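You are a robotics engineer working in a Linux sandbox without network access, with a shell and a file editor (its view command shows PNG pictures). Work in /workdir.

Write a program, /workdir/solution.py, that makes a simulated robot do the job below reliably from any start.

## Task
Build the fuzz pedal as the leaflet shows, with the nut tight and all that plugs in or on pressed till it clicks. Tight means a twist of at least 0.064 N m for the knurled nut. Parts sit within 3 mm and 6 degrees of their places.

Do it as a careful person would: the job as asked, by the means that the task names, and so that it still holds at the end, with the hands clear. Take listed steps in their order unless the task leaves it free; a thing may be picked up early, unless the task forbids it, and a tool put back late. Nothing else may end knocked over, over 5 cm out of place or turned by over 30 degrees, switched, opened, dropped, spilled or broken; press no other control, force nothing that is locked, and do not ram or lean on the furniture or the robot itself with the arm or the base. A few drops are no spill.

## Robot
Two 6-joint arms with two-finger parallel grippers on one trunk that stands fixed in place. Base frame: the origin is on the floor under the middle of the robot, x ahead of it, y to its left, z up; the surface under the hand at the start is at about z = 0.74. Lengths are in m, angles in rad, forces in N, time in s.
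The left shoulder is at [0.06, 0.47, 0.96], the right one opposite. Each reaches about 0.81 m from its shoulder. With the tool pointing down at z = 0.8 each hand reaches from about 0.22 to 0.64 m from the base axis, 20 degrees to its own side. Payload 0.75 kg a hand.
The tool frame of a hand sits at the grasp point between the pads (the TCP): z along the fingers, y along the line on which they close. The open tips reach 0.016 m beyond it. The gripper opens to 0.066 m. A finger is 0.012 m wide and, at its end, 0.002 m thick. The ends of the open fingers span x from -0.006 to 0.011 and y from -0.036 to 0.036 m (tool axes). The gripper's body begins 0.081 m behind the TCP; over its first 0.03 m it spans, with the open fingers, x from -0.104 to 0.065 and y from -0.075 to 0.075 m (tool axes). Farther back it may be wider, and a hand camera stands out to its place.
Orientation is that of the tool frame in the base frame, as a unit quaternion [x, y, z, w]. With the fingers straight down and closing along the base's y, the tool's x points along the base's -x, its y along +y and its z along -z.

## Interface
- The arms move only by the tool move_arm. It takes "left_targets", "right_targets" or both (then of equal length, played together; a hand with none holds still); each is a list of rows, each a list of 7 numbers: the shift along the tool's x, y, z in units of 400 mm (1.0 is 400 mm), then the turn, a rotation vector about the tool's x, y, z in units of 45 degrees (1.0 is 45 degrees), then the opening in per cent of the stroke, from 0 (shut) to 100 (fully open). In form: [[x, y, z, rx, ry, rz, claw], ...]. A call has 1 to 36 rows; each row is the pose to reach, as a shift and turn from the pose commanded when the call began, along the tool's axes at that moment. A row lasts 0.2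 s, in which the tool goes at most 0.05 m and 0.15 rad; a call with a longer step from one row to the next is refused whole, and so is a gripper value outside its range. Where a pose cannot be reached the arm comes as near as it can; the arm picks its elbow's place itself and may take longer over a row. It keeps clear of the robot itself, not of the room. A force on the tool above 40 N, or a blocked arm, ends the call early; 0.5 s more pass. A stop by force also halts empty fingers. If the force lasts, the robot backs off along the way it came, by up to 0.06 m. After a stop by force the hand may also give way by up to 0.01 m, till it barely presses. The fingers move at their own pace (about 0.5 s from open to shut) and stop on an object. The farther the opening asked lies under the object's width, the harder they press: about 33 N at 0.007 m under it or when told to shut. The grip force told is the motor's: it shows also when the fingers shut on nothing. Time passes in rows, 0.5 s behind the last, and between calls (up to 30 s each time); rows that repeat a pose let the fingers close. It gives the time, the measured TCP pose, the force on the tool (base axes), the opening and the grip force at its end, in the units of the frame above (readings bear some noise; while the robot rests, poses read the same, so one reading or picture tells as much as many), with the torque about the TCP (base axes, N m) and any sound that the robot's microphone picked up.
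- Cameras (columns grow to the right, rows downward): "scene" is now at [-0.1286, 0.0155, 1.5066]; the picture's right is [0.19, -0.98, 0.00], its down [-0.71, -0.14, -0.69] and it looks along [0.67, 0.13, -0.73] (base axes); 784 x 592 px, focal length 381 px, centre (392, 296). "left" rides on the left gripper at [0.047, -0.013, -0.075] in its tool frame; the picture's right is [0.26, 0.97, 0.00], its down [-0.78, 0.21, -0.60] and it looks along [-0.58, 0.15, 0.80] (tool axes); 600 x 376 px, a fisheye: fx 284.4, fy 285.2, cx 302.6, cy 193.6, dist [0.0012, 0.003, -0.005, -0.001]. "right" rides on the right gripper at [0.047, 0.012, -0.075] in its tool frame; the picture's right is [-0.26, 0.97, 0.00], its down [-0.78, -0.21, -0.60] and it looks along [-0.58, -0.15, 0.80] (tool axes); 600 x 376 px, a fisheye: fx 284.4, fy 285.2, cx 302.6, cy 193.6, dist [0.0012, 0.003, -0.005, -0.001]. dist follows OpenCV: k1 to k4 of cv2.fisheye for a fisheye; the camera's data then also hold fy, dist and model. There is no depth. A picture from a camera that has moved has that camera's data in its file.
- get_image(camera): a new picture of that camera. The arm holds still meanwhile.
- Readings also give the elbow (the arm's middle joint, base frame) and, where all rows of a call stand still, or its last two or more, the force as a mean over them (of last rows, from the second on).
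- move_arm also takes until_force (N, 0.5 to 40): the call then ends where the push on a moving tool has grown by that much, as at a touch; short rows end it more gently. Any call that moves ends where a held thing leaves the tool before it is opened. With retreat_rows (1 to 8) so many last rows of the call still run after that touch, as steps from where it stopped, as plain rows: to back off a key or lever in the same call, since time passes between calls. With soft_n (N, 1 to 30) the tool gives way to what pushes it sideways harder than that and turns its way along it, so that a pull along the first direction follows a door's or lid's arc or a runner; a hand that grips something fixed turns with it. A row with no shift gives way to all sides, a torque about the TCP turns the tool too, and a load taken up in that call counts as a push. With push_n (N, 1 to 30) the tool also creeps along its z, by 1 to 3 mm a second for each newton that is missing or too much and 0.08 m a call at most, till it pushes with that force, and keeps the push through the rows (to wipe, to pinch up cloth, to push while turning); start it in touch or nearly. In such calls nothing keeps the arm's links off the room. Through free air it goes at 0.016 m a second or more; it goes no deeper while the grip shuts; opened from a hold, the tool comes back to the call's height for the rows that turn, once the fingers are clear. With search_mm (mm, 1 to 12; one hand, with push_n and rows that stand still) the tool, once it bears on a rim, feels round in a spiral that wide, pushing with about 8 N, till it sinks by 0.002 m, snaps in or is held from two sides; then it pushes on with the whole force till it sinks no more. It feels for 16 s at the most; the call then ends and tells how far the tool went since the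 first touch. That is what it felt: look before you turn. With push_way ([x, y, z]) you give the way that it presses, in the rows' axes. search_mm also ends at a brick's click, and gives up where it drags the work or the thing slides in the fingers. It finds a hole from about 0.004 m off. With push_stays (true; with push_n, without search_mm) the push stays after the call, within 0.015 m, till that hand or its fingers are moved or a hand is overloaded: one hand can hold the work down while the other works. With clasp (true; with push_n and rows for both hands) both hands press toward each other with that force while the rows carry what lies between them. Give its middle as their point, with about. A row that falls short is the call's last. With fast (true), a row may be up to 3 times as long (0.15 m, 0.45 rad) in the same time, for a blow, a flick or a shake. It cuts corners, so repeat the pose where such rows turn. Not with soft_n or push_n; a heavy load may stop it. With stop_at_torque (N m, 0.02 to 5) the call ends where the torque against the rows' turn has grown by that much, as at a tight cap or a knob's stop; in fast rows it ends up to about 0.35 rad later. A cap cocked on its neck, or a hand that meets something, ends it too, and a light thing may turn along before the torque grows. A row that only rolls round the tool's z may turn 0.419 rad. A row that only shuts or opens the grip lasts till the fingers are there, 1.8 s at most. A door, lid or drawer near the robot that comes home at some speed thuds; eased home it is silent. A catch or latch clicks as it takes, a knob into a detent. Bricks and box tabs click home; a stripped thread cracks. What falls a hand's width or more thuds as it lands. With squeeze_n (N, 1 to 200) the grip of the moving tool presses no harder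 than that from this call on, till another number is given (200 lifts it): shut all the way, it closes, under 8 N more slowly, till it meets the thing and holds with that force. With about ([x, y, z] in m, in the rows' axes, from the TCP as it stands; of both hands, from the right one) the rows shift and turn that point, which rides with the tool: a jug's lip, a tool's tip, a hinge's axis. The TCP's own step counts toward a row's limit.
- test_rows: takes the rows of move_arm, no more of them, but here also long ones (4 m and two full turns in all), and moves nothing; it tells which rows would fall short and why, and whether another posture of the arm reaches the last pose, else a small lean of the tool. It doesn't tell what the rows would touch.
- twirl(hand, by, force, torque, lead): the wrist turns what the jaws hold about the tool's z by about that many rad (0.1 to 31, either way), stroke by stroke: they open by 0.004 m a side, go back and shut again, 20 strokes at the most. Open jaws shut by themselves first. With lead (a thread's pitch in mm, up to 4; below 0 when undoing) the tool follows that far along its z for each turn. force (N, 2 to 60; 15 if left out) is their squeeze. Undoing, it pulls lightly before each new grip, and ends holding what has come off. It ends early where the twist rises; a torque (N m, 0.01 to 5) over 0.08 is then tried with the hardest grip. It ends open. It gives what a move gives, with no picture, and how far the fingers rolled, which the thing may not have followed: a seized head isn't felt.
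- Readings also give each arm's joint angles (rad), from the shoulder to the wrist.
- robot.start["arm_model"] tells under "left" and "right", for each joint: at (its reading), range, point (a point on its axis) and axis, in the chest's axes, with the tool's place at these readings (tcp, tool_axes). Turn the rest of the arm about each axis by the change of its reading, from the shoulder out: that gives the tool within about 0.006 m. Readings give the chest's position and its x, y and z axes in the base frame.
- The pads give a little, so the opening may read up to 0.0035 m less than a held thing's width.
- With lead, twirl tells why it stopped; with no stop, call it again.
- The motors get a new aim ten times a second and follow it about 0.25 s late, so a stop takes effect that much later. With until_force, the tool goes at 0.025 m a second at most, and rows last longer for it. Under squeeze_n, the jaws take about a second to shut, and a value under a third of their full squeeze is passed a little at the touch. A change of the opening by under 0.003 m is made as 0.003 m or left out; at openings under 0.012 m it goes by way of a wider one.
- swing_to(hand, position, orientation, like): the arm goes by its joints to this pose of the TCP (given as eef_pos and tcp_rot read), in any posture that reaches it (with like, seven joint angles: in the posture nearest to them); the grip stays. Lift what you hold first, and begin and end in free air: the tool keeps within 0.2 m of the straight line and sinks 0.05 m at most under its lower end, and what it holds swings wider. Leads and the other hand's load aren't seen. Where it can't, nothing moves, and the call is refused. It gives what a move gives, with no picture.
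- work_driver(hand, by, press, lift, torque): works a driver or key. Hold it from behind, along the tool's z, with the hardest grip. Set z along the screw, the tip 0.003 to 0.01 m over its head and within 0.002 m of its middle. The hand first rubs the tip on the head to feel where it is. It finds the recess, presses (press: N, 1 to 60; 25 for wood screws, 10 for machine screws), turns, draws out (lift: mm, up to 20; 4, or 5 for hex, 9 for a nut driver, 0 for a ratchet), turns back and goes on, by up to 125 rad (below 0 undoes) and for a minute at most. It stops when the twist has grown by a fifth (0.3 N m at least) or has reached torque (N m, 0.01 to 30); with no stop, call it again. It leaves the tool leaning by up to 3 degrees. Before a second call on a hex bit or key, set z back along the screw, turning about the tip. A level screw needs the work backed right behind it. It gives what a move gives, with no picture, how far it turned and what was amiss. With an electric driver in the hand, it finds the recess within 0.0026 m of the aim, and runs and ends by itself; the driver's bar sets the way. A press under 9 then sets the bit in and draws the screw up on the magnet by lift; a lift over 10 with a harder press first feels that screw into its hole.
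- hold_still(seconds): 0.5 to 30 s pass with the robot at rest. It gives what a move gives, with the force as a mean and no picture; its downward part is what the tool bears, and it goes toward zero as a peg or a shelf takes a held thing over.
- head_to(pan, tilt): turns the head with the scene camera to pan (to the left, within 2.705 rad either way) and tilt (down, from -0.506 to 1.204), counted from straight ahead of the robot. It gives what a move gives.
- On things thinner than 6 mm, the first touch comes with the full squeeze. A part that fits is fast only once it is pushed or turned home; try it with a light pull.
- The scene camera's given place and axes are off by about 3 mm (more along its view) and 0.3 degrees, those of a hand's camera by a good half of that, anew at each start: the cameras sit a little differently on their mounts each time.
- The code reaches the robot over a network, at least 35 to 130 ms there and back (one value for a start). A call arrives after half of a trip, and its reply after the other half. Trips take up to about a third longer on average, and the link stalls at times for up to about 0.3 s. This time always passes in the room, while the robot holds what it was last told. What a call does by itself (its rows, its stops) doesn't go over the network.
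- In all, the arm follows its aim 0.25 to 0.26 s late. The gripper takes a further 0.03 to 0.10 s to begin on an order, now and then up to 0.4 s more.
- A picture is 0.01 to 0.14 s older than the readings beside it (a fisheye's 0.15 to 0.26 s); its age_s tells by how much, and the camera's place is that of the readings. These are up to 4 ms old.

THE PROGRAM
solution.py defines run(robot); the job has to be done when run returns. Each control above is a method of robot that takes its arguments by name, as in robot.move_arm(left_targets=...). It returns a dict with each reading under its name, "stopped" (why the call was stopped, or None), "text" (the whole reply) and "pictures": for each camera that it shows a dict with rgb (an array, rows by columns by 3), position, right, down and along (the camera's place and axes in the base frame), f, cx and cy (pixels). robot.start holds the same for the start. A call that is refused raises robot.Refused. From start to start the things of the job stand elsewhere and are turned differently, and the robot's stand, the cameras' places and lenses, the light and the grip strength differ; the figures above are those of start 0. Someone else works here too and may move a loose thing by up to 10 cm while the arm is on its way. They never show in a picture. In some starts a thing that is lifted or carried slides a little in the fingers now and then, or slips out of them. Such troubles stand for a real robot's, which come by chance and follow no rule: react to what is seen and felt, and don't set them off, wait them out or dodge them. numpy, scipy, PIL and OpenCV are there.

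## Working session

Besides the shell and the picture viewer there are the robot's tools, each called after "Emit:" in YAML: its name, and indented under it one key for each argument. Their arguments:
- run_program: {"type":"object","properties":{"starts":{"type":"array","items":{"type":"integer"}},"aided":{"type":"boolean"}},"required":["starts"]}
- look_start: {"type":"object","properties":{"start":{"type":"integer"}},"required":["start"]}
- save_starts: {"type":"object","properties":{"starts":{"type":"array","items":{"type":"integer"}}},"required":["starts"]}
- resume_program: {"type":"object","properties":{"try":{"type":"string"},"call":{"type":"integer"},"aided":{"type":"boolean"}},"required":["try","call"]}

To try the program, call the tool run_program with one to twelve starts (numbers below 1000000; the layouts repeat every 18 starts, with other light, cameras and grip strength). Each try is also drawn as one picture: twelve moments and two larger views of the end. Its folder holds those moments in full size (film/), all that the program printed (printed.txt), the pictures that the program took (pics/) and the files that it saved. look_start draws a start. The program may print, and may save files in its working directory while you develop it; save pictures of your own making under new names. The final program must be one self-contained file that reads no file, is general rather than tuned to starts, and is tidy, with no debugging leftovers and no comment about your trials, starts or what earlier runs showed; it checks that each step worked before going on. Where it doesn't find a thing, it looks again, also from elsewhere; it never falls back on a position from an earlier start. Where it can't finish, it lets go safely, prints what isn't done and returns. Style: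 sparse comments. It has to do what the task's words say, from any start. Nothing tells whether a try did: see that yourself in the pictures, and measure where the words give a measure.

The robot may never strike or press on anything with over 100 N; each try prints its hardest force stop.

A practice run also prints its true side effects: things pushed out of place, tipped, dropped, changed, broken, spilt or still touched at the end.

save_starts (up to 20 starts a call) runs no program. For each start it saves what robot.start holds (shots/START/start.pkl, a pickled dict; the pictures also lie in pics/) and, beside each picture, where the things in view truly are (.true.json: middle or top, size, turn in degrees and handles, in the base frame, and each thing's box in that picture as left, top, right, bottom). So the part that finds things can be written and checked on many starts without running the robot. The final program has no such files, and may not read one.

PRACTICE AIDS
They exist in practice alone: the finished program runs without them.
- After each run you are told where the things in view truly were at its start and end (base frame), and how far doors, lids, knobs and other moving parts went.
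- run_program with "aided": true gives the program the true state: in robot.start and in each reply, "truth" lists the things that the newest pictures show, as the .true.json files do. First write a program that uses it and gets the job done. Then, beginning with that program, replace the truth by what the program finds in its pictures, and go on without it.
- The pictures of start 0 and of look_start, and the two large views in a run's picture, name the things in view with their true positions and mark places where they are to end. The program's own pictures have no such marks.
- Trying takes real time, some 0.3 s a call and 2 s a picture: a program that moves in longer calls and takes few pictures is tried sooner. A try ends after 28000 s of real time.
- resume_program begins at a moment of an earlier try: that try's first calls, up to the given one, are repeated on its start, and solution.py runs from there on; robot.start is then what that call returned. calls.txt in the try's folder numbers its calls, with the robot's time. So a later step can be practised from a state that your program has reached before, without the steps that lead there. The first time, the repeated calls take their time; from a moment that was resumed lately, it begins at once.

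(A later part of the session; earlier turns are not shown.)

```bash
cd /workdir && cat src/j_job.py; cat dev/harness.py dev/x8.py dev/rs.sh dev/build.sh dev/x9.py dev/nutlib.py
```

```text
# ---------------------------------------------------------------- the job

SURVEY = np.array([[0.68, -0.24, 2.46, -0.05, 1.03, -0.6], [0.18, 0.27, 1.83, -0.13, 1.07, -1.58],
                   [0.39, 0.67, 1.13, -0.19, 1.12, -2.69], [0.76, 0.27, 1.83, -0.13, 1.05, -1.79],
                   [0.97, 0.37, 1.74, 0.02, 0.98, -0.61], [0.9, 0.56, 1.41, -0.3, 1.11, -0.14],
                   [0.74, 0.71, 1.24, -0.06, 0.97, -0.02], [0.77, 0.7, 1.22, 0.3, 1.29, 0.74],
                   [0.59, 0.92, 0.73, -0.02, 1.43, 0.07], [0.31, 0.47, 1.51, 0.04, 1.28, 0.03],
                   [0.56, 0.39, 1.63, 0.13, 1.09, 1.56], [0.65, 0.17, 1.98, 0.02, 0.88, 2.73],
                   [0.17, 0.55, 1.34, 0.03, 0.96, 2.77]])
PARKED = np.array([-0.15, 0.0, 2.0, 0.0, 1.14, 0.0])
HOVER, TRIES = 0.04, 12


class Job:
    def __init__(self, robot):
        readings = dict(robot.start)
        self.arms = [Arm(robot, hand, readings) for hand in HANDS]
        self.bench, self.active, self.move = Bench(), None, None
        self.planner = Planner(self.bench, self.arms)

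    @property
    def pedal(self):
        return self.bench.bodies["base"]

    def use(self, arm):
        """Only one hand at a time is over the table."""
        if self.active not in (None, arm):
            self.bench.travel(self.active, self.active.forward(PARKED))
        self.active = arm

    def survey(self):
        for arm in self.arms:
            self.bench.travel(arm, arm.forward(PARKED))
        views = []
        for arm in self.arms:
            self.use(arm)
            own = []
            for q in SURVEY:
                self.bench.travel(arm, arm.forward(q))
                own.append(arm.look())
            arm.balance = balance_colours(own)
            arm.refresh(own[0])
            arm.mount = fit_mount(own)
            views += [arm.view(view.picture, view.read, view.gap) for view in own]
        found = find_kit(views)
        print({n: round(float(s), 2) for n, (s, b) in found.items()})  #D
        for name in KIT:
            score, body = found.get(name, (0, None))
            if score > 0.45:
                self.bench.bodies[name] = body
            else:
                self.bench.missing[name] = body.centre if body else np.array([0.42, 0, TABLE])
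        for body in self.bench.others():
            self.bench.adopt(body, views)
        self.bench.mark_out()

    def peer(self, place, earlier=()):
        """A close view of a place, or None if no hand gets there."""
        arm, T = self.planner.viewpoint(place, earlier, self.active)
        if arm:
            self.use(arm)
            arm.opening = STROKE
            self.bench.travel(arm, T)
            return arm.look()

    def search(self, name):
        """Looks for a part where it was last known to be, then ever farther off."""
        last, views = self.bench.missing[name] * [1, 1, 0] + [0, 0, TABLE], []
        places = grid(np.arange(0.24, 0.62, 0.09), np.arange(-0.36, 0.37, 0.09), [TABLE])
        places = sorted(places[self.bench.outside(places) < 0.06], key=lambda place: np.linalg.norm(place - last))
        scene = [body for body in self.bench.others() if not body.name.startswith(name)]
        for place in [last, last] + places:
            views += filter(None, [self.peer(place, views)])
            score, body = find_parts(views[-6:], {name: self.planner.parts[name]}, scene).get(name, (0, None))
            if body: note("search", views[-1], [body], scene, score, np.r_[body.centre - last, 0, 0, 0])  #D
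            if len(views) > 1 and score > max(0.52 - 0.025 * len(views), 0.3):
                return self.bench.adopt(body, views)
        raise Stuck(f"the {name} cannot be found")

    def holding(self, arm):
        return abs(arm.gap - self.move.width) < 3 * MM

    def back_off(self):
        """After trouble: the hand clear of everything, and empty."""
        arm = self.active
        if arm.load and self.holding(arm):
            arm.line(raised(arm.tool, 0.02), learn=0)
            self.move.goal = self.move.body.T
            self.put_down(self.move)
        elif arm.load:
            self.bench.lose(arm.load.at(arm.tool @ arm.load.T))
            arm.load = None
        else:
            arm.line(raised(arm.tool, 0.03), learn=0)

    def locate(self, body, view):
        """Corrects the pose of a body on the table from a close view."""
        part, scene = self.planner.parts[body.name], self.bench.others(body.name)
        trial, centre = body.at(body.T), body.centre
        shift = best_shift([Outline(view, trial, scene)], 14)
        trial.shift(np.r_[view.on_level(view.project(centre) + shift, centre[2]) - centre, 0, 0, 0])
        support = fit_resting([view], trial, scene, (4, 2.5, 1.5))
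        score = max(support, (support + likeness([view], trial, part.key, scene)) / 2)
        if body.name.endswith("knob") and body.T[2, 2] > 0.9:
            orient([view], trial, scene)
        note("locate", view, [trial], scene, score, offset(trial.T, body.T))  #D
        if score < 0.3:
            self.bench.lose(body)
            raise Trouble(f"the {body.name} is not where it was")
        body.T = trial.T

    def inspect(self, arm, view):
        """Corrects the pose of the load in the hand; tells whether it still sits as it was gripped."""
        load, key = arm.load, self.planner.parts[arm.load.name].key
        tool, scene = view.T @ inv(arm.mount), self.bench.others(load.name)

        def trial(start, shift, turn):
            body = load.at(tool @ start)
            fit = Fit(scene).free(body, shift, turn, axes=tool[:3, :3]).see([view], [body]).solve((6, 4, 2.5, 1.5))
            return max(fit.support() - 0.1, (fit.support() + likeness([view], body, key, scene)) / 2), inv(tool) @ body.T

        def strayed(T):
            before, now = (view.project(apply(tool @ P, load.model.points)) for P in (self.move.held, T))
            return np.linalg.norm(now - before, axis=1).mean() > 6

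        score, T = trial(self.move.held, [0.8, 0.2, 0.12], [0.3, 0.4, 1])
        firm = not strayed(T)
        if score < 0.33 or not firm:
            slides = itertools.product((0, 3, -3, 6, -6), (0, 4), (0, 12, -12))
            starts = [pose(FINGERTIP + [x * MM, 0, z * MM], rot_y(turn * DEG)) @ pose(-FINGERTIP) @ self.move.held for x, z, turn in slides]
            other, slid = max((trial(start, [2, 0.3, 1.5], [1.5, 5, 3]) for start in starts), key=lambda result: result[0])
            print("   slid?", round(score, 2), round(other, 2), offset(slid, self.move.held) * np.repeat([1e3, 1 / DEG], 3))  #D
            if other > score + 0.08 and strayed(slid) or not firm:
                score, T, firm = other, slid, False
        note(f"inspect {firm}", view, [load.at(tool @ T)], scene, score, offset(T, self.move.held))  #D
        load.T = T
        return firm

    def take(self, move):
        arm, body, self.move = move.arm, move.body, move
        self.use(arm)
        arm.opening = move.width + move.spare
        self.bench.travel(arm, raised(body.T @ move.grasp, HOVER))
        self.locate(body, arm.look())
        T = body.T @ move.grasp
        if arm.leeway(T) < -0.03 or self.bench.clearance(T, arm.opening, body.name, ground=False) < 0.3:
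            raise Trouble(f"the {body.name} needs another grasp")
        arm.line(raised(T, 0.018))
        if body.name in STANDS:
            arm.descend(T, np.array([9, 5, 2]) * MM)
        tips = apply(T, hull(move.width))[:, 2].min() - TABLE
        arm.line(raised(T, -1.5 * MM * (tips < 1.2 * MM)), learn=0)
        print("take", arm.hand, body.name, "miss", arm.miss(T) * 1e3, "tilt", round(angle_between(T[:3, 2], -UP) / DEG))  #D
        if arm.miss(T)[2] > -4 * MM:
            arm.grip(0)
        print("gap", arm.gap, move.width, arm.reading("grip_force"), "miss", arm.miss(T) * 1e3)  #D
        if arm.opening or not 0.6 * move.width < arm.gap < move.width + 3 * MM:
            arm.grip(move.width + move.spare)
            self.bench.lose(body)
            raise Trouble(f"the {body.name} is not in the fingers")
        held, move.width = inv(arm.tool) @ body.T, arm.gap + 1 * MM
        held[1, 3] = inv(move.grasp)[1, 3]
        move.held = pose(held[:3, 3], inv(move.grasp)[:3, :3])
        arm.load = body.at(move.held)
        del self.bench.bodies[body.name]
        arm.line(raised(arm.tool, 0.02))
        self.inspect(arm, arm.look())

    def let_go(self, move):
        """Opens as far as there is room, and farther if the fingers still bear on something."""
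        arm = move.arm
        body, arm.load = arm.load.at(arm.tool @ arm.load.T), None
        room = {spare: min(self.bench.clearance(arm.tool, move.width + spare, None, False), 1) for spare in (10 * MM, 7 * MM, LET_GO)}
        arm.grip(move.width + max(room, key=lambda spare: room[spare] + 10 * spare), relax=True)
        for _ in range(3):
            if arm.reading("grip_force") > 3:
                arm.grip(arm.opening + 4 * MM)
        print("let go", arm.gap, arm.reading("grip_force"))  #D
        return body

    def put_down(self, move):
        arm = move.arm
        level = arm.load.at(move.goal).points[:, 2].min()

        def landing():
            T = move.goal @ inv(arm.load.T)
            if arm.leeway(T) < -0.02 or self.bench.clearance(T, move.width, None, ground=False) < 0 or \
                    angle_between(T[:3, 2], (move.goal @ move.grasp)[:3, 2]) > 10 * DEG:
                T = move.goal @ move.grasp
            return raised(T, max(level - apply(T, arm.load.points)[:, 2].min(), TABLE - apply(T, hull(move.width))[:, 2].min()))

        self.bench.travel(arm, raised(landing(), 0.012))
        self.inspect(arm, arm.look())
        T = landing()
        arm.line(raised(T, -1.5 * MM), stride=0.006, learn=0)
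        print("put", arm.miss(T) * 1e3, arm.reading("ft_force"), "tilt", round(angle_between(T[:3, 2], -UP) / DEG))  #D
        body = settled(self.let_go(move))
        body.T = raised(body.T, level - body.points[:, 2].min())
        self.bench.bodies[body.name] = body
        arm.line(raised(arm.tool, 0.02))

    def sight(self, arm, views):
        """Corrects the pedal's pose from views of a hand that holds a part."""
        pedal = self.pedal.at(self.pedal.T)
        for view in views:
            view.others = [arm.load.at(view.T @ inv(arm.mount) @ arm.load.T)]
        flat = pose([*pedal.T[:2, 3], TABLE], rot_z(heading(pedal.T[:, 0])))
        fit = Fit(self.bench.others("base")).see(views, [pedal]).free(pedal, [3, 3, 1], [0.5, 0.5, 2], mean=flat).solve((6, 4, 2.5, 1.5))
        note("sight", views[-1], [pedal], self.bench.others("base"), fit.support(), offset(pedal.T, self.pedal.T))  #D
        if fit.support() < 0.2:
            self.bench.lose(self.pedal)
            raise Trouble("the pedal is not where it was")
        self.pedal.T = pedal.T

    def sight_aside(self, arm, T):
        """Sights the pedal from both sides of a tool pose at which the load hides it."""
        views = []
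        for side in (1, -1):
            aside = nudge(T, np.r_[self.pedal.T[:3, 0] * side * 0.07, 0, 0, 0])
            if arm.leeway(aside) > 0:
                self.bench.travel(arm, aside)
                views.append(arm.look())
        self.sight(arm, views)

    def aim(self, arm, place):
        """The tool pose that brings the load to its place, by a new picture."""
        view = arm.look()
        if not self.inspect(arm, view):
            raise Trouble(f"the {arm.load.name} has slid in the fingers")
        if arm.load.name != "cover":
            self.sight(arm, [view])
        print("      load on pedal", offset(inv(self.pedal.T) @ arm.tool @ arm.load.T, place) * np.repeat([1e3, 1 / DEG], 3))  #D
        return self.pedal.T @ place @ inv(arm.load.T)

    def enter(self, arm, place, entry):
        """Lowers the load into its place from just above; gives the tool's goal."""
        if arm.load.name == "cover":
            self.sight_aside(arm, raised(self.pedal.T @ place @ inv(arm.load.T), 0.065))
            self.bench.travel(arm, raised(self.pedal.T @ place @ inv(arm.load.T), 0.065))
        else:
            self.bench.travel(arm, raised(self.pedal.T @ place @ inv(arm.load.T), entry + 0.016))
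        for _ in range(3):
            arm.line(raised(self.aim(arm, place), entry + 0.009), 0.005)
            T = self.aim(arm, place)
            if arm.descend(T, entry + np.array([6.5, 4, 2]) * MM) < 1.4 * MM:
                break
            print("AGAIN", -arm.miss(T) * 1e3)  #D
            arm.line(raised(T, entry + 0.014))
        b = arm.miss(T)  #D
        arm.line(raised(T, -0.001), 0.002, learn=0)
        print("ENTER", -b * 1e3, -arm.miss(T) * 1e3, arm.reading("ft_force"))  #D
        return T

    def install(self, move):
        arm, name = move.arm, move.body.name
        part, place = KIT[name], inv(self.pedal.T) @ move.goal
        for attempt in range(6):
            arm.clicked = False
            T = self.enter(arm, place, part.entry)
            if name in ("washer", "nut"):
                break
            for force in (8, 14, 20, 26):
                if arm.clicked or -arm.miss(T)[2] > part.entry + 0.5 * MM and force > 8:
                    break
                arm.press(force)
                print("PRESS", force, -arm.miss(T) * 1e3, arm.reading("ft_force"))  #D
            arm.press(3)
            if arm.clicked or name == "cover" and -arm.miss(T)[2] < 2.5 * MM:
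                break
            arm.line(raised(T, part.entry + 0.014), 0.005, learn=0)
        else:
            raise Trouble(f"the {name} does not go in")
        self.let_go(move)
        arm.line(raised(arm.tool, 0.03), learn=0)
        self.planner.add(name)
        note("done", arm.look(), [self.pedal], [], 0, np.zeros(6))  #D

    def persist(self, what, step):
        """Repeats a step till it says that it is done, and recovers from trouble in between."""
        for _ in range(TRIES):
            try:
                for lost in list(self.bench.missing):
                    self.search(lost)
                if step():
                    return
            except Trouble as trouble:
                print(f"{what}: {trouble}")
                self.back_off()
        raise Stuck(f"{what} keeps failing")

    def arrange(self):
        move = self.planner.workplace()
        if move:
            self.take(move)
            self.put_down(move)
        return not move or move.body.name == "base"

    def fit(self, name):
        body = self.bench.bodies[name]
        move = self.planner.boldly(lambda: self.planner.fitting(body) or self.planner.staging(body))
        if not move:
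            raise Stuck(f"no hand can take the {name}")
        self.take(move)
        if move.fits:
            self.install(move)
        else:
            self.put_down(move)
        return move.fits


# ================= development harness =================
import pickle, os, time, io
np.set_printoptions(precision=2, suppress=True, linewidth=200)
BORING = ("left_", "right_", "chest", "head", "time_s", "left joints", "right joints")


say = print
if "draw" not in globals():
    LOGFILE = open("log.txt", "w", buffering=1)

    def print(*a):
        say(*a, file=LOGFILE)


class Tap:
    def __init__(self, robot):
        self.__dict__.update(robot=robot, start=robot.start, count=0, Refused=robot.Refused, quiet=False)

    def __getattr__(self, name):
        def call(**kw):
            self.count += 1
            r = getattr(self.robot, name)(**kw)
            if name == "get_image": TRUTH[:] = r.get("truth", [])
            extra = [l for l in r["text"].split("\n") if l and not l.startswith(BORING)] if name != "get_image" else []
            if extra:
                print(f"   [{self.count} {name}]", " | ".join(extra))
            return r
        return call


class Pk(pickle.Pickler):
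    def persistent_id(self, o):
        if isinstance(o, Tap): return ("robot",)
        if isinstance(o, type) and globals().get(o.__name__) is o and o.__module__ == __name__: return ("class", o.__name__)
        if isinstance(o, Model):
            for k, p in KIT.items():
                if p.model is o: return ("kit", k)
            for k, m in FINGERS.items():
                if m is o: return ("finger", k)
        if isinstance(o, np.ndarray) and o.ndim == 3 and o.dtype == np.uint8:
            if id(o) not in SAVED:
                SAVED[id(o)] = o, f"{HERE}/im{len(SAVED):04d}.png"
                cv2.imwrite(SAVED[id(o)][1], o[:, :, ::-1])
            return ("im", SAVED[id(o)][1])
        return None

    def reducer_override(self, o):
        if isinstance(o, View):
            return object.__new__, (View,), {k: v for k, v in o.__dict__.items() if k not in ("look", "clear")}
        if type(o).__module__ == __name__ and not isinstance(o, (type, Exception)) and hasattr(o, "__dict__"):
            return object.__new__, (type(o),), o.__dict__
        return NotImplemented


SAVED, HERE, LOADED = {}, os.getcwd(), {}


def dump(name, o):
    with open(name + ".pkl", "wb") as f:
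        Pk(f).dump(o)


def load(path, robot=None):
    class Un(pickle.Unpickler):
        def persistent_load(self, k):
            if k[0] == "robot": return robot
            if k[0] == "class": return globals()[k[1]]
            if k[0] == "kit": return KIT[k[1]].model
            if k[0] == "finger": return FINGERS[k[1]]
            f = k[1] if os.path.exists(k[1]) else os.path.join(os.path.dirname(path), os.path.basename(k[1]))
            if f not in LOADED:
                LOADED[f] = np.ascontiguousarray(cv2.imread(f)[:, :, ::-1]); SAVED[id(LOADED[f])] = LOADED[f], f
            return LOADED[f]
    return Un(open(path, "rb")).load()


def checkpoint(job, tag=""):
    n = job.arms[0].robot.count
    dump(f"ck{n}", job)
    print(f"== checkpoint {n} {tag} t={job.arms[0].readings['time_s']} real={time.time() - T0:.0f}")


def resume(robot, path):
    tap = Tap(robot)
    tap.count = int(path.split("ck")[-1][:-4])
    return load(path, tap)


T0 = time.time()
NOTES, TRUTH = [], []


def note(tag, view, bodies, scene, score, d):
    print(f"  note {len(NOTES)} {tag} {bodies[0].name} score {score:.2f} d", d[:3] * 1e3, d[3:] / DEG)
    NOTES.append((tag, copy.copy(view), [b.at(b.T) for b in bodies], [b.at(b.T) for b in scene], score))
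    dump(f"note{len(NOTES) - 1}", NOTES[-1])
    if TRUTH: pickle.dump(TRUTH, open(f"truth{len(NOTES) - 1}.pkl", "wb"))
    NOTES[-1] = None



LOG, plain_send = [], Arm.send


def logged_send(self, aims, **options):
    text = plain_send(self, aims, **options)
    LOG.append((self.hand, self.aim_known and not options, self.aim, self.read, self.reading("ft_force"), self.reading("moment"), self.lean.copy()))
    pickle.dump(LOG, open("log.pkl", "wb"))
    return text


Arm.send = logged_send


def run(robot):
    job=Job(Tap(robot)); job.survey()
    checkpoint(job,'survey')
    go(job, ORDER, True)


def go(job, names, arrange=False):
    try:
        if arrange:
            job.persist("placing the base", job.arrange); checkpoint(job,'arranged')
        for name in names:
            print('=====',name)
            job.persist(f"fitting the {name}", lambda: job.fit(name))
            checkpoint(job,name)
    except Stuck as e:
        print("STUCK", e)
    job.use(None)
#!/bin/bash
# rs.sh RUN CALL FIRSTPART [LASTPART]
cd /workdir; R=$(ls -d runs/$1*); (cat dev/x8.py; cat <<EOT


def run(robot):
    job=resume(robot,'/workdir/$R/ck$2.pkl'); job.planner.parts.update({k:v for k,v in KIT.items() if k!='base'})
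    go(job,ORDER[ORDER.index('$3'):ORDER.index('${4:-red knob}')+1])
EOT
) > dev/x9.py; dev/build.sh dev/x9.py
#!/bin/bash
cd /workdir; cat src/*.py > solution.py; [ -n "$1" ] && cat dev/harness.py "$1" >> solution.py; python3 -m py_compile solution.py && wc -l solution.py
np.set_printoptions(precision=3, suppress=True, linewidth=200)
def truth_of(*names):
    return [(t['name'][:8],t['centre'],t['yaw'],t['tilt']) for t in TRUTH if any(n in t['name'] for n in names)]
def roll(arm, angle, **kw):
    aim=arm.aim+np.eye(6)[5]*arm.side*angle
    arm.send([aim,aim], **kw)
def state(arm,T,tag):
    print(tag,'tcp',(arm.tool[:3,3]-T[:3,3])*1e3,'lag',round((arm.aim-arm.read)[5]*1e3,1),'q5',round(arm.read[5],3),'F',arm.reading('ft_force'),'Mz',arm.reading('moment')[2],'gap',arm.gap)
def seen(job,arm):
    note("on", arm.look(), [job.pedal], [], 0, np.zeros(6)); print('    ',truth_of('knurled','cover','foot'))
def state(arm,T,tag):
    print(tag,'tcp',np.round((arm.tool[:3,3]-T[:3,3])*1e3,1),'tilt',np.round(arm.tool[:2,2]/DEG,1),'lag',round((arm.aim-arm.read)[5]*1e3,1),'q5',round(arm.read[5],2),'Fz',arm.reading('ft_force')[2],'Mz',arm.reading('moment')[2],'gap',arm.gap,arm.reading('grip_force'))
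def seen(job,arm):
    note("on", arm.look(), [job.pedal], [], 0, np.zeros(6)); print('    ',[(t['name'][:2],t['centre'][2],t['yaw'],t['tilt']) for t in TRUTH if any(n in t['name'] for n in ('knurled','cover','foot'))])
def side_view(job,arm,tag):
    axis=apply(job.pedal.T,KIT['nut'].place[:3,3])
    for yaw in (90,-90,0,180):
        R=job.pedal.T[:3,:3]@rot_z(yaw*DEG+pi/2)@DOWN
        T=pose(axis+R@[0.075,-0.012,-0.012],R)
        if arm.leeway(T)>0 and job.bench.clearance(T,0.066,None)>1: break
    arm.opening=STROKE; job.bench.travel(arm,T); seen(job,arm)
np.set_printoptions(precision=2)
TRIES=2
def run(robot):
    job=resume(robot,'/workdir/runs/041_start14/ck769.pkl'); job.planner.add('nut'); job.planner.parts.update({k:v for k,v in KIT.items() if k!='base'})
    try:
        for name in ORDER[-4:]:
            print('=====',name)
            job.persist(f"fitting the {name}", lambda: job.fit(name))
            print([(t['name'],t['foot_top_z'],t['yaw'],t['tilt']) for t in TRUTH if any(n in t['name'] for n in ('topper',name,'foot','cover'))])
            checkpoint(job,name)
    except Stuck as e:
        say("STUCK", e)
    side_view(job,job.active,'')
    job.use(None)
np.set_printoptions(precision=3, suppress=True, linewidth=200)
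def truth_of(*names):
    return [(t['name'][:8],t['centre'],t['yaw'],t['tilt']) for t in TRUTH if any(n in t['name'] for n in names)]
def roll(arm, angle, **kw):
    aim=arm.aim+np.eye(6)[5]*arm.side*angle
    arm.send([aim,aim], **kw)
def state(arm,T,tag):
    print(tag,'tcp',(arm.tool[:3,3]-T[:3,3])*1e3,'lag',round((arm.aim-arm.read)[5]*1e3,1),'q5',round(arm.read[5],3),'F',arm.reading('ft_force'),'Mz',arm.reading('moment')[2],'gap',arm.gap)
def seen(job,arm):
    note("on", arm.look(), [job.pedal], [], 0, np.zeros(6)); print('    ',truth_of('knurled','cover','foot'))
def state(arm,T,tag):
    print(tag,'tcp',np.round((arm.tool[:3,3]-T[:3,3])*1e3,1),'tilt',np.round(arm.tool[:2,2]/DEG,1),'lag',round((arm.aim-arm.read)[5]*1e3,1),'q5',round(arm.read[5],2),'Fz',arm.reading('ft_force')[2],'Mz',arm.reading('moment')[2],'gap',arm.gap,arm.reading('grip_force'))
def seen(job,arm):
    note("on", arm.look(), [job.pedal], [], 0, np.zeros(6)); print('    ',[(t['name'][:2],t['centre'][2],t['yaw'],t['tilt']) for t in TRUTH if any(n in t['name'] for n in ('knurled','cover','foot'))])
def side_view(job,arm,tag):
    axis=apply(job.pedal.T,KIT['nut'].place[:3,3])
    for yaw in (90,-90,0,180):
        R=job.pedal.T[:3,:3]@rot_z(yaw*DEG+pi/2)@DOWN
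        T=pose(axis+R@[0.075,-0.012,-0.012],R)
        if arm.leeway(T)>0 and job.bench.clearance(T,0.066,None)>1: break
    arm.opening=STROKE; job.bench.travel(arm,T); seen(job,arm)
```

```bash
cd /workdir && cat src/d_vision.py src/e_fit.py; cat dev/notes.py dev/zoom.py dev/sub.py; ls dev; ls runs | tail -12
```

```text
# ---------------------------------------------------------------- pictures and model fitting

def tint(rgb):
    """Two log colour ratios and the log brightness."""
    c = np.log(np.maximum(rgb, 0) + 8.0)
    return np.stack([c[..., 0] - c[..., 1], (c[..., 0] + c[..., 1]) / 2 - c[..., 2], c.mean(-1)], -1)


TINTS = tint(np.array(list(PALETTE.values()), float))
BARE, FINGER_COLOUR, BLACK, WHITE = (COLOURS.index(c) for c in ("table", "finger", "black", "white"))


def agreement(look, colour):
    """How well (-1 to 1) pixels of View.look go with a colour of the palette."""
    a, b, level = look[..., 0], look[..., 1], look[..., 2]
    name, (ta, tb, _) = COLOURS[colour], TINTS[colour]
    vivid = ramp(np.hypot(a, b), *((0.5, 0.8) if name == "orange" else (0.13, 0.33)))
    if name == "gap":
        return np.full_like(a, 0.4)
    if hypot(ta, tb) > 0.4:
        return 2 * vivid * np.exp(-(wrap(np.arctan2(b, a) - atan2(tb, ta)) / (17 * DEG)) ** 2) - 1
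    if name == "hole":
        return 2 * ramp(-level, 0, 0.6) - 1
    if name == "black":
        return 2 * ramp(-level, 0.1, 0.55) * (1 - vivid) - 1
    if name in ("white", "cream"):
        return 1.5 * ramp(level, -0.05, 0.25) * (1 - ramp(np.hypot(a, b), 0.3, 0.5)) - 0.5
    if name == "steel":
        return (1.6 * ramp(look[..., 3], 0.03, 0.12) - 0.6) * (1 - vivid) - 0.3 * vivid
    return 0.4 - 1.4 * vivid


class View(Placed):
    """A picture with its camera's pose T; riders are bodies given in the camera's frame."""

    def __init__(self, picture, balance=(1.0, 1.0, 1.0)):
        axes = np.array([picture[k] for k in ("right", "down", "along")], float).T
        self.T = pose(picture["position"], Rotation.from_matrix(axes).as_matrix())
        self.focal = np.array([picture["f"], picture.get("fy", picture["f"])])
        self.middle = np.array([picture["cx"], picture["cy"]]) - 0.5
        self.dist = picture.get("dist")
        self.picture, self.raw, self.balance = picture, picture["rgb"], np.float32(balance)
        self.size = np.array(self.raw.shape[1::-1])
        self.riders, self.others = [], []

    def bend(self, theta):
        k = self.dist
        return 1 + theta ** 2 * (k[0] + theta ** 2 * (k[1] + theta ** 2 * (k[2] + theta ** 2 * k[3])))

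    def project(self, points):
        x = (np.asarray(points) - self.T[:3, 3]) @ self.T[:3, :3]
        if self.dist is None:
            return self.middle + self.focal * x[..., :2] / np.maximum(x[..., 2:], 1e-3)
        r = np.hypot(x[..., 0], x[..., 1])[..., None] + 1e-12
        theta = np.minimum(np.arctan2(r, x[..., 2:]), 1.6)
        return self.middle + self.focal * x[..., :2] / r * theta * self.bend(theta)

    def rays(self, uv):
        x = (np.asarray(uv, float) - self.middle) / self.focal
        if self.dist is None:
            return unit(np.concatenate([x, np.ones_like(x[..., :1])], -1)) @ self.T[:3, :3].T
        r = theta = np.hypot(x[..., 0], x[..., 1])[..., None] + 1e-12
        for _ in range(3):
            theta = r / self.bend(theta)
        return np.concatenate([x / r * np.sin(theta), np.cos(theta)], -1) @ self.T[:3, :3].T

    def on_level(self, uv, z):
        rays = self.rays(uv)
        return self.T[:3, 3] + rays * (z - self.T[2, 3]) / np.minimum(rays[..., 2:], -1e-3)

    def inside(self, uv, margin=3):
        ok = ((uv > margin) & (uv < self.size - 1 - margin)).all(-1)
        return ok if self.dist is None else ok & (np.linalg.norm(uv - self.middle, axis=-1) < 0.97 * self.focal[0] - margin)

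    def sample(self, uv):
        uv = np.float32(uv)
        x0, y0 = np.clip(uv.reshape(-1, 2).min(0) - 3, 0, self.size - 4).astype(int)
        x1, y1 = np.maximum(uv.reshape(-1, 2).max(0) + 4, [x0 + 4, y0 + 4]).astype(int)
        return cv2.remap(np.float32(self.raw[y0:y1, x0:x1]), uv[..., 0] - np.float32(x0), uv[..., 1] - np.float32(y0),
                         cv2.INTER_CUBIC, borderMode=cv2.BORDER_REPLICATE) * self.balance

    def blockers(self):
        return [b.at(self.T @ b.T) for b in self.riders] + self.others

    @cached_property
    def clear(self):
        """The pixels that show neither the lens's rim nor the fingers."""
        uv = np.stack(np.meshgrid(np.arange(1.5, self.size[0], 4), np.arange(1.5, self.size[1], 4)), -1)
        free = cast(self.riders, np.zeros(3), self.rays(uv.reshape(-1, 2)) @ self.T[:3, :3])[1] < 0
        free = cv2.erode(np.uint8(free.reshape(uv.shape[:2]) & self.inside(uv, 0)), np.ones((3, 3), np.uint8))
        return cv2.resize(free, tuple(self.size), interpolation=cv2.INTER_NEAREST) > 0

    @cached_property
    def look(self):
        """Per pixel: two colour ratios, brightness against the table nearby, and roughness."""
        look = tint(cv2.GaussianBlur(np.float32(self.raw), (0, 0), 0.6) * self.balance)
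        level = look[::4, ::4, 2]
        grey = np.float32(self.clear[::4, ::4] & (np.hypot(look[::4, ::4, 0], look[::4, ::4, 1]) < 0.2))
        weight, spread = grey, 0.022 * self.focal[0] / max(self.T[2, 3] - TABLE, 0.12) / 4
        for _ in range(3):
            table = (cv2.GaussianBlur(level * weight, (0, 0), spread) + 5e-3) / (cv2.GaussianBlur(weight, (0, 0), spread) + 1e-3)
            weight = grey / (1 + ((level - table) / 0.15) ** 4)
        level = look[..., 2].copy()
        look[..., 2] -= cv2.resize(table, tuple(self.size))
        return np.dstack([look, cv2.GaussianBlur(np.abs(level - cv2.GaussianBlur(level, (0, 0), 2)), (0, 0), 0.8)])

    def colours_at(self, bodies, uv):
        """Depth, body index, prism index and colour index that the models predict at these pixels."""
        bodies = list(bodies) + self.blockers()
        depth, which, prism = cast(bodies, self.T[:3, 3], self.rays(uv))
        colour = np.full(len(uv), BARE)
        for i in np.unique(which[which >= 0]):
            colour[which == i] = bodies[i].model.colours[prism[which == i]]
        return depth, which, prism, colour


class Outline:
    """Points on the edges of a body that a view can see, with the colours expected on either side."""

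    def __init__(self, view, body, scene, spacing=2.5):
        self.view, self.body, model = view, body, body.model
        eye = apply(inv(body.T), view.T[:3, 3])
        facing = np.einsum("efj,ej->ef", model.normals, eye - model.points[model.edges[:, 0]]) > 0
        sharp = (model.normals[:, 0] * model.normals[:, 1]).sum(1) < 0.7
        crease = facing.all(1) & sharp & model.creases[model.owner]
        edge = np.nonzero((facing[:, 0] != facing[:, 1]) | crease)[0]
        ends = view.project(apply(body.T, model.points))[model.edges[edge]]
        length = np.minimum(np.linalg.norm(ends[:, 1] - ends[:, 0], axis=1), 500) + 1e-9
        total = np.cumsum(length)
        along = np.arange(spacing / 2, total[-1], spacing)
        k = np.searchsorted(total, along)
        edge, share = edge[k], 1 - (total[k] - along) / length[k]
        a, b = model.points[model.edges[edge]].transpose(1, 0, 2)
        points = a + (b - a) * share[:, None]
        world = apply(body.T, points)
        uv = view.project(world)
        outward = model.normals[edge].sum(1)
        grazing = unit(np.where(crease[edge, None], outward, np.cross(b - a, points - eye)))
        grazing *= np.sign((grazing * outward).sum(1))[:, None]
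        rounded = points + (model.rounding[model.owner] * sharp)[edge, None] * (grazing - outward)
        normal = unit(view.project(apply(body.T, points + (b - a) * 0.01)) - uv)[:, ::-1] * [1, -1]
        inward = view.project(apply(body.T, points + (model.centres[model.owner[edge]] - points) * 0.01)) - uv
        normal *= -np.sign((normal * inward).sum(1))[:, None]
        keep = np.nonzero(view.inside(uv))[0]
        edge, share, points, world, uv, normal = (v[keep] for v in (edge, share, rounded, world, uv, normal))
        n = len(uv)
        scene = [body] + [s for s in scene if s.name != body.name]
        depth, which, prism, colour = view.colours_at(scene, np.vstack([uv - 0.4 * normal, uv + 0.9 * normal]))
        range_ = np.linalg.norm(world - view.T[:3, 3], axis=1)
        crease = crease[edge]
        keep = (which[:n] == 0) & (prism[:n] == model.owner[edge]) & (colour[n:] != FINGER_COLOUR)
        keep &= (crease | (colour[:n] != colour[n:])) & ((depth[n:] > range_ * 0.985) | (which[n:] == 0))
        keep &= model.trust[model.owner[edge]] > 0
        self.edge, self.share, self.points, self.normal = (v[keep] for v in (edge, share, points, normal))
        self.uv = view.project(apply(body.T, self.points))
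        self.inner, self.outer = colour[:n][keep], colour[n:][keep]
        self.trust = model.trust[model.owner[self.edge]] * np.where(crease[keep], 0.5, 1.0)

    def responses(self, reach, shift=0.0):
        """Offsets along the normals, the gradient there, and how well it fits the expected change of colour."""
        t = np.arange(-reach - 1.5, reach + 1.6, 0.5)
        line = (self.uv + shift)[:, None] + t[:, None] * self.normal[:, None]
        side = self.normal[:, None, ::-1] * [0.8, -0.8]
        rgb = self.view.sample(np.vstack([line - side, line, line + side])).reshape(3, *line.shape[:2], 3).mean(0)
        gradient = np.linalg.norm(rgb[:, 4:-2] - rgb[:, 2:-4], axis=-1)
        level = rgb.mean(-1)
        strength = gradient / (20 + (level[:, 6:] + level[:, :-6]) / 2)
        look = tint(rgb) * [1, 1, 0.3]
        change = look[:, :-6] - look[:, 6:]
        expected = (TINTS[self.inner] - TINTS[self.outer]) * [1, 1, 0.3]
        agree = np.einsum("ntc,nc->nt", change, unit(expected)) / (np.linalg.norm(change, axis=-1) + 0.03)
        coloured = np.linalg.norm(expected[:, :2], axis=1) > 0.3
        dark = (self.inner == BLACK) != (self.outer == BLACK)
        floor = np.where(coloured, 0.0, np.where(dark, 0.3, 0.8))[:, None]
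        return t[3:-3], gradient, np.clip(1.4 * agree, floor, 1) * strength ** 2 / (strength ** 2 + 0.1 ** 2)

    def match(self, reach):
        """For each point the offset of the picture's edge, and the match's quality."""
        t, gradient, score = self.responses(reach + 0.5)
        peak = (gradient[:, 1:-1] >= gradient[:, :-2]) & (gradient[:, 1:-1] > gradient[:, 2:])
        merit = peak * score[:, 1:-1] * np.exp(-(t[1:-1] / reach) ** 2) * gradient[:, 1:-1] ** 0.5
        i, k = np.arange(len(merit)), merit.argmax(1) + 1
        a, b, c = gradient[i, k - 1], gradient[i, k], gradient[i, k + 1]
        self.miss = t[k] + np.clip(0.25 * (a - c) / np.minimum(a - 2 * b + c, -1e-6), -0.25, 0.25)
        self.quality = score[i, k] * (merit.max(1) > 0)

    def support(self):
        """The share of the outline that the picture confirms."""
        return (self.trust * self.quality * np.exp(-(self.miss / 0.9) ** 2)).sum() / (self.trust.sum() + 1e-9)

    def slopes(self):
        """World points, and how far each edge point moves along its normal per metre in the world."""
        world = apply(self.body.T, self.points)
        uv = self.view.project(world)
        moved = self.view.project(world[:, None] + np.eye(3) * 1e-5) - uv[:, None]
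        return world, np.einsum("nkc,nc->nk", moved, self.normal) / 1e-5, ((uv - self.uv) * self.normal).sum(1)


class Fit:
    """Moves bodies and cameras until the models' edges lie on the pictures' edges."""

    def __init__(self, scene=()):
        self.scene, self.nodes, self.priors, self.pairs, self.outlines = list(scene), [], [], [], []

    def free(self, node, shift, turn, parent=None, mean=None, axes=np.eye(3)):
        """Lets node move about mean (its pose in parent), with spreads in mm and degrees along axes."""
        if node not in self.nodes:
            self.nodes.append(node)
        if mean is None:
            mean = node.T if parent is None else inv(parent.T) @ node.T
        spread = np.r_[np.ones(3) * shift * MM, np.ones(3) * turn * DEG]
        self.priors.append((node, parent, mean, np.kron(np.eye(2), axes.T) / spread[:, None]))
        return self

    def see(self, views, bodies):
        self.pairs += itertools.product(views, bodies)
        return self

    def trace(self, reach):
        bodies = list({b.name: b for b in self.scene + [b for _, b in self.pairs]}.values())
        self.outlines = [Outline(view, body, bodies) for view, body in self.pairs]
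        self.outlines = [o for o in self.outlines if len(o.uv) >= 6]
        for outline in self.outlines:
            outline.match(reach)

    def columns(self, node):
        return slice(6 * self.nodes.index(node), 6 * self.nodes.index(node) + 6)

    def edge_rows(self, outline, scale):
        world, slope, moved = outline.slopes()
        nodes = [node for node in (outline.body, outline.view) if node in self.nodes]
        J = np.hstack([np.c_[slope, np.cross(world - node.T[:3, 3], slope)] * (1 if node is outline.body else -1)
                       for node in nodes])
        miss = outline.miss - moved
        weight = outline.trust * outline.quality / (1 + (miss / scale) ** 2) ** 2
        weight /= 0.45 ** 2 * (1 + weight.sum() / 200)
        return np.r_[tuple(self.columns(node) for node in nodes)], J, miss, weight

    def prior_rows(self, node, parent, mean, root):
        base = np.eye(4) if parent is None else parent.T
        turn = base[:3, :3].T
        J = np.zeros((6, 6 * len(self.nodes)))
        J[:, self.columns(node)] = np.kron(np.eye(2), turn)
        if parent in self.nodes:
            block = -np.kron(np.eye(2), turn)
            block[:3, 3:] = turn @ np.cross(np.eye(3), node.T[:3, 3] - base[:3, 3])
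            J[:, self.columns(parent)] = block
        return root @ J, -root @ offset(inv(base) @ node.T, mean)

    def normal_equations(self, scale):
        H, g = np.zeros((6 * len(self.nodes),) * 2), np.zeros(6 * len(self.nodes))
        for prior in self.priors:
            J, miss = self.prior_rows(*prior)
            H, g = H + J.T @ J, g + J.T @ miss
        for outline in self.outlines:
            k, J, miss, weight = self.edge_rows(outline, scale)
            # Blur swells or shrinks a whole outline alike; that must not pass for a change of distance.
            swell, total = J.T @ weight, weight.sum() + 1 / 0.15 ** 2
            H[np.ix_(k, k)] += (J.T * weight) @ J - np.outer(swell, swell) / total
            g[k] += J.T @ (weight * miss) - swell * (weight @ miss) / total
        return H, g

    def step(self, scale):
        self.information, g = self.normal_equations(scale)
        step = np.linalg.solve(self.information, g)
        for node in self.nodes:
            node.shift(step[self.columns(node)])

    def solve(self, reaches=(4, 2.5, 1.5, 1.5)):
        for reach in reaches:
            self.trace(reach)
            for scale in (1.0, 0.7, 0.55):
                self.step(scale * reach)
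        self.trace(1.5)
        return self

    def support(self, body=None, view=None):
        chosen = [o for o in self.outlines if body in (None, o.body) and view in (None, o.view)]
        return sum(o.support() * o.trust.sum() for o in chosen) / (sum(o.trust.sum() for o in chosen) + 4)


def best_shift(outlines, reach):
    """The shift in the picture, in pixels, that lays these outlines of one view best on its edges."""
    steps = np.arange(-reach, reach + 0.1)
    shifts = np.stack(np.meshgrid(steps, steps), -1).reshape(-1, 2)
    total, count = np.zeros(len(shifts)), 1e-9
    for outline in outlines:
        t, _, score = outline.responses(1.5 * reach)
        k = np.rint((outline.normal @ shifts.T - t[0]) * 2).astype(int)
        total += outline.trust @ np.take_along_axis(score, k, 1)
        count += outline.trust.sum()
    total = total / count - 0.1 * (shifts ** 2).sum(1) / reach ** 2
    return shifts[total.argmax()]

exec(open('/workdir/dev/L2.py').read()); exec(open('/workdir/dev/harness.py').read())
def panel(run,k,s=3,w=450,plain=False):
    tag,view,bodies,scene,score=load(f'/workdir/runs/{run}/note{k}.pkl')
    O=[Outline(view,b,scene+bodies) for b in bodies]
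    for o in O:
        if len(o.uv): o.match(1.5)
    if s==0: s=float(np.clip(w*.42*np.linalg.norm(bodies[0].centre-view.T[:3,3])/285/max(bodies[0].model.radius,.022),.9,4))
    return text(draw(view,[] if plain else O,s,(view.project(bodies[0].centre),w,w)),f'{k} {tag} {bodies[0].name} {score:.2f}')
if __name__=='__main__':
    run=glob.glob(f'/workdir/runs/{sys.argv[1]}*')[0].split('/')[-1]
    ks=sys.argv[2:]
    w=400 if len(ks)>6 else 520
    sheet([panel(run,int(k.rstrip('p')),0,w,k.endswith('p')) for k in ks],4 if len(ks)>6 else min(3,len(ks)))
exec(open('/workdir/dev/L2.py').read()); exec(open('/workdir/dev/harness.py').read())
# zoom.py part RUN:k ...   zooms on a part's place on the pedal
part=sys.argv[1]; ims=[]
for a in sys.argv[2:]:
    r,k=a.split(':'); run=glob.glob(f'/workdir/runs/{r}*')[0]
    tag,view,bodies,scene,score=load(f'{run}/note{k}.pkl')
    T=bodies[0].T@KIT[part].place; b=Body(part,KIT[part].model,T)
    O=[Outline(view,b,[])] if os.environ.get('O') else []
    ims.append(text(draw(view,O,5,(view.project(b.centre),420,420)),a))
sheet(ims,min(3,len(ims)))
def sub(f,a,b,n=1):
    f='/workdir/src/'+[x for x in __import__('os').listdir('/workdir/src') if x.startswith(f)][0]
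    s=open(f).read(); assert s.count(a)>=1,(f,a); open(f,'w').write(s.replace(a,b) if n==0 else s.replace(a,b,n))
def between(f,a,b,new):
    f='/workdir/src/'+[x for x in __import__('os').listdir('/workdir/src') if x.startswith(f)][0]
    s=open(f).read(); i=s.index(a); j=s.index(b,i+1) if b else len(s); open(f,'w').write(s[:i]+new+s[j:])
L.py
L2.py
ba.py
bl.npy
bl.py
bl2.py
build.sh
cal.py
cal0.pkl
cal1.pkl
cal2.py
cam.py
cover.py
d1.py
d2.py
d3.py
d4.py
d5.py
d6.py
dbg1.py
dbg2.py
e1.py
e2.py
e3.py
e4.py
e5.py
e6.py
e7.py
film.py
fing.py
fr.py
full.py
h2.py
h3.py
h4.py
harness.py
heights.py
ident.py
k.py
kin.py
lay.py
mkbench.py
notes.py
nutlib.py
par.sh
pm.py
q.py
raw.py
rect.py
rs.sh
sag.py
shape.py
sub.py
t1.py
t2.py
t3.py
tplan.py
ts.py
ts2.py
tsurvey.py
x1.py
x2.py
x3.py
x4.py
x5.py
x6.py
x7.py
x8.py
x9.py
xlib.py
zoom.py
032_start14
033_start14
034_start14
035_start14
036_start14
037_start14
038_start14
039_start14
040_start14
041_start14
042_start14
043_start14
```

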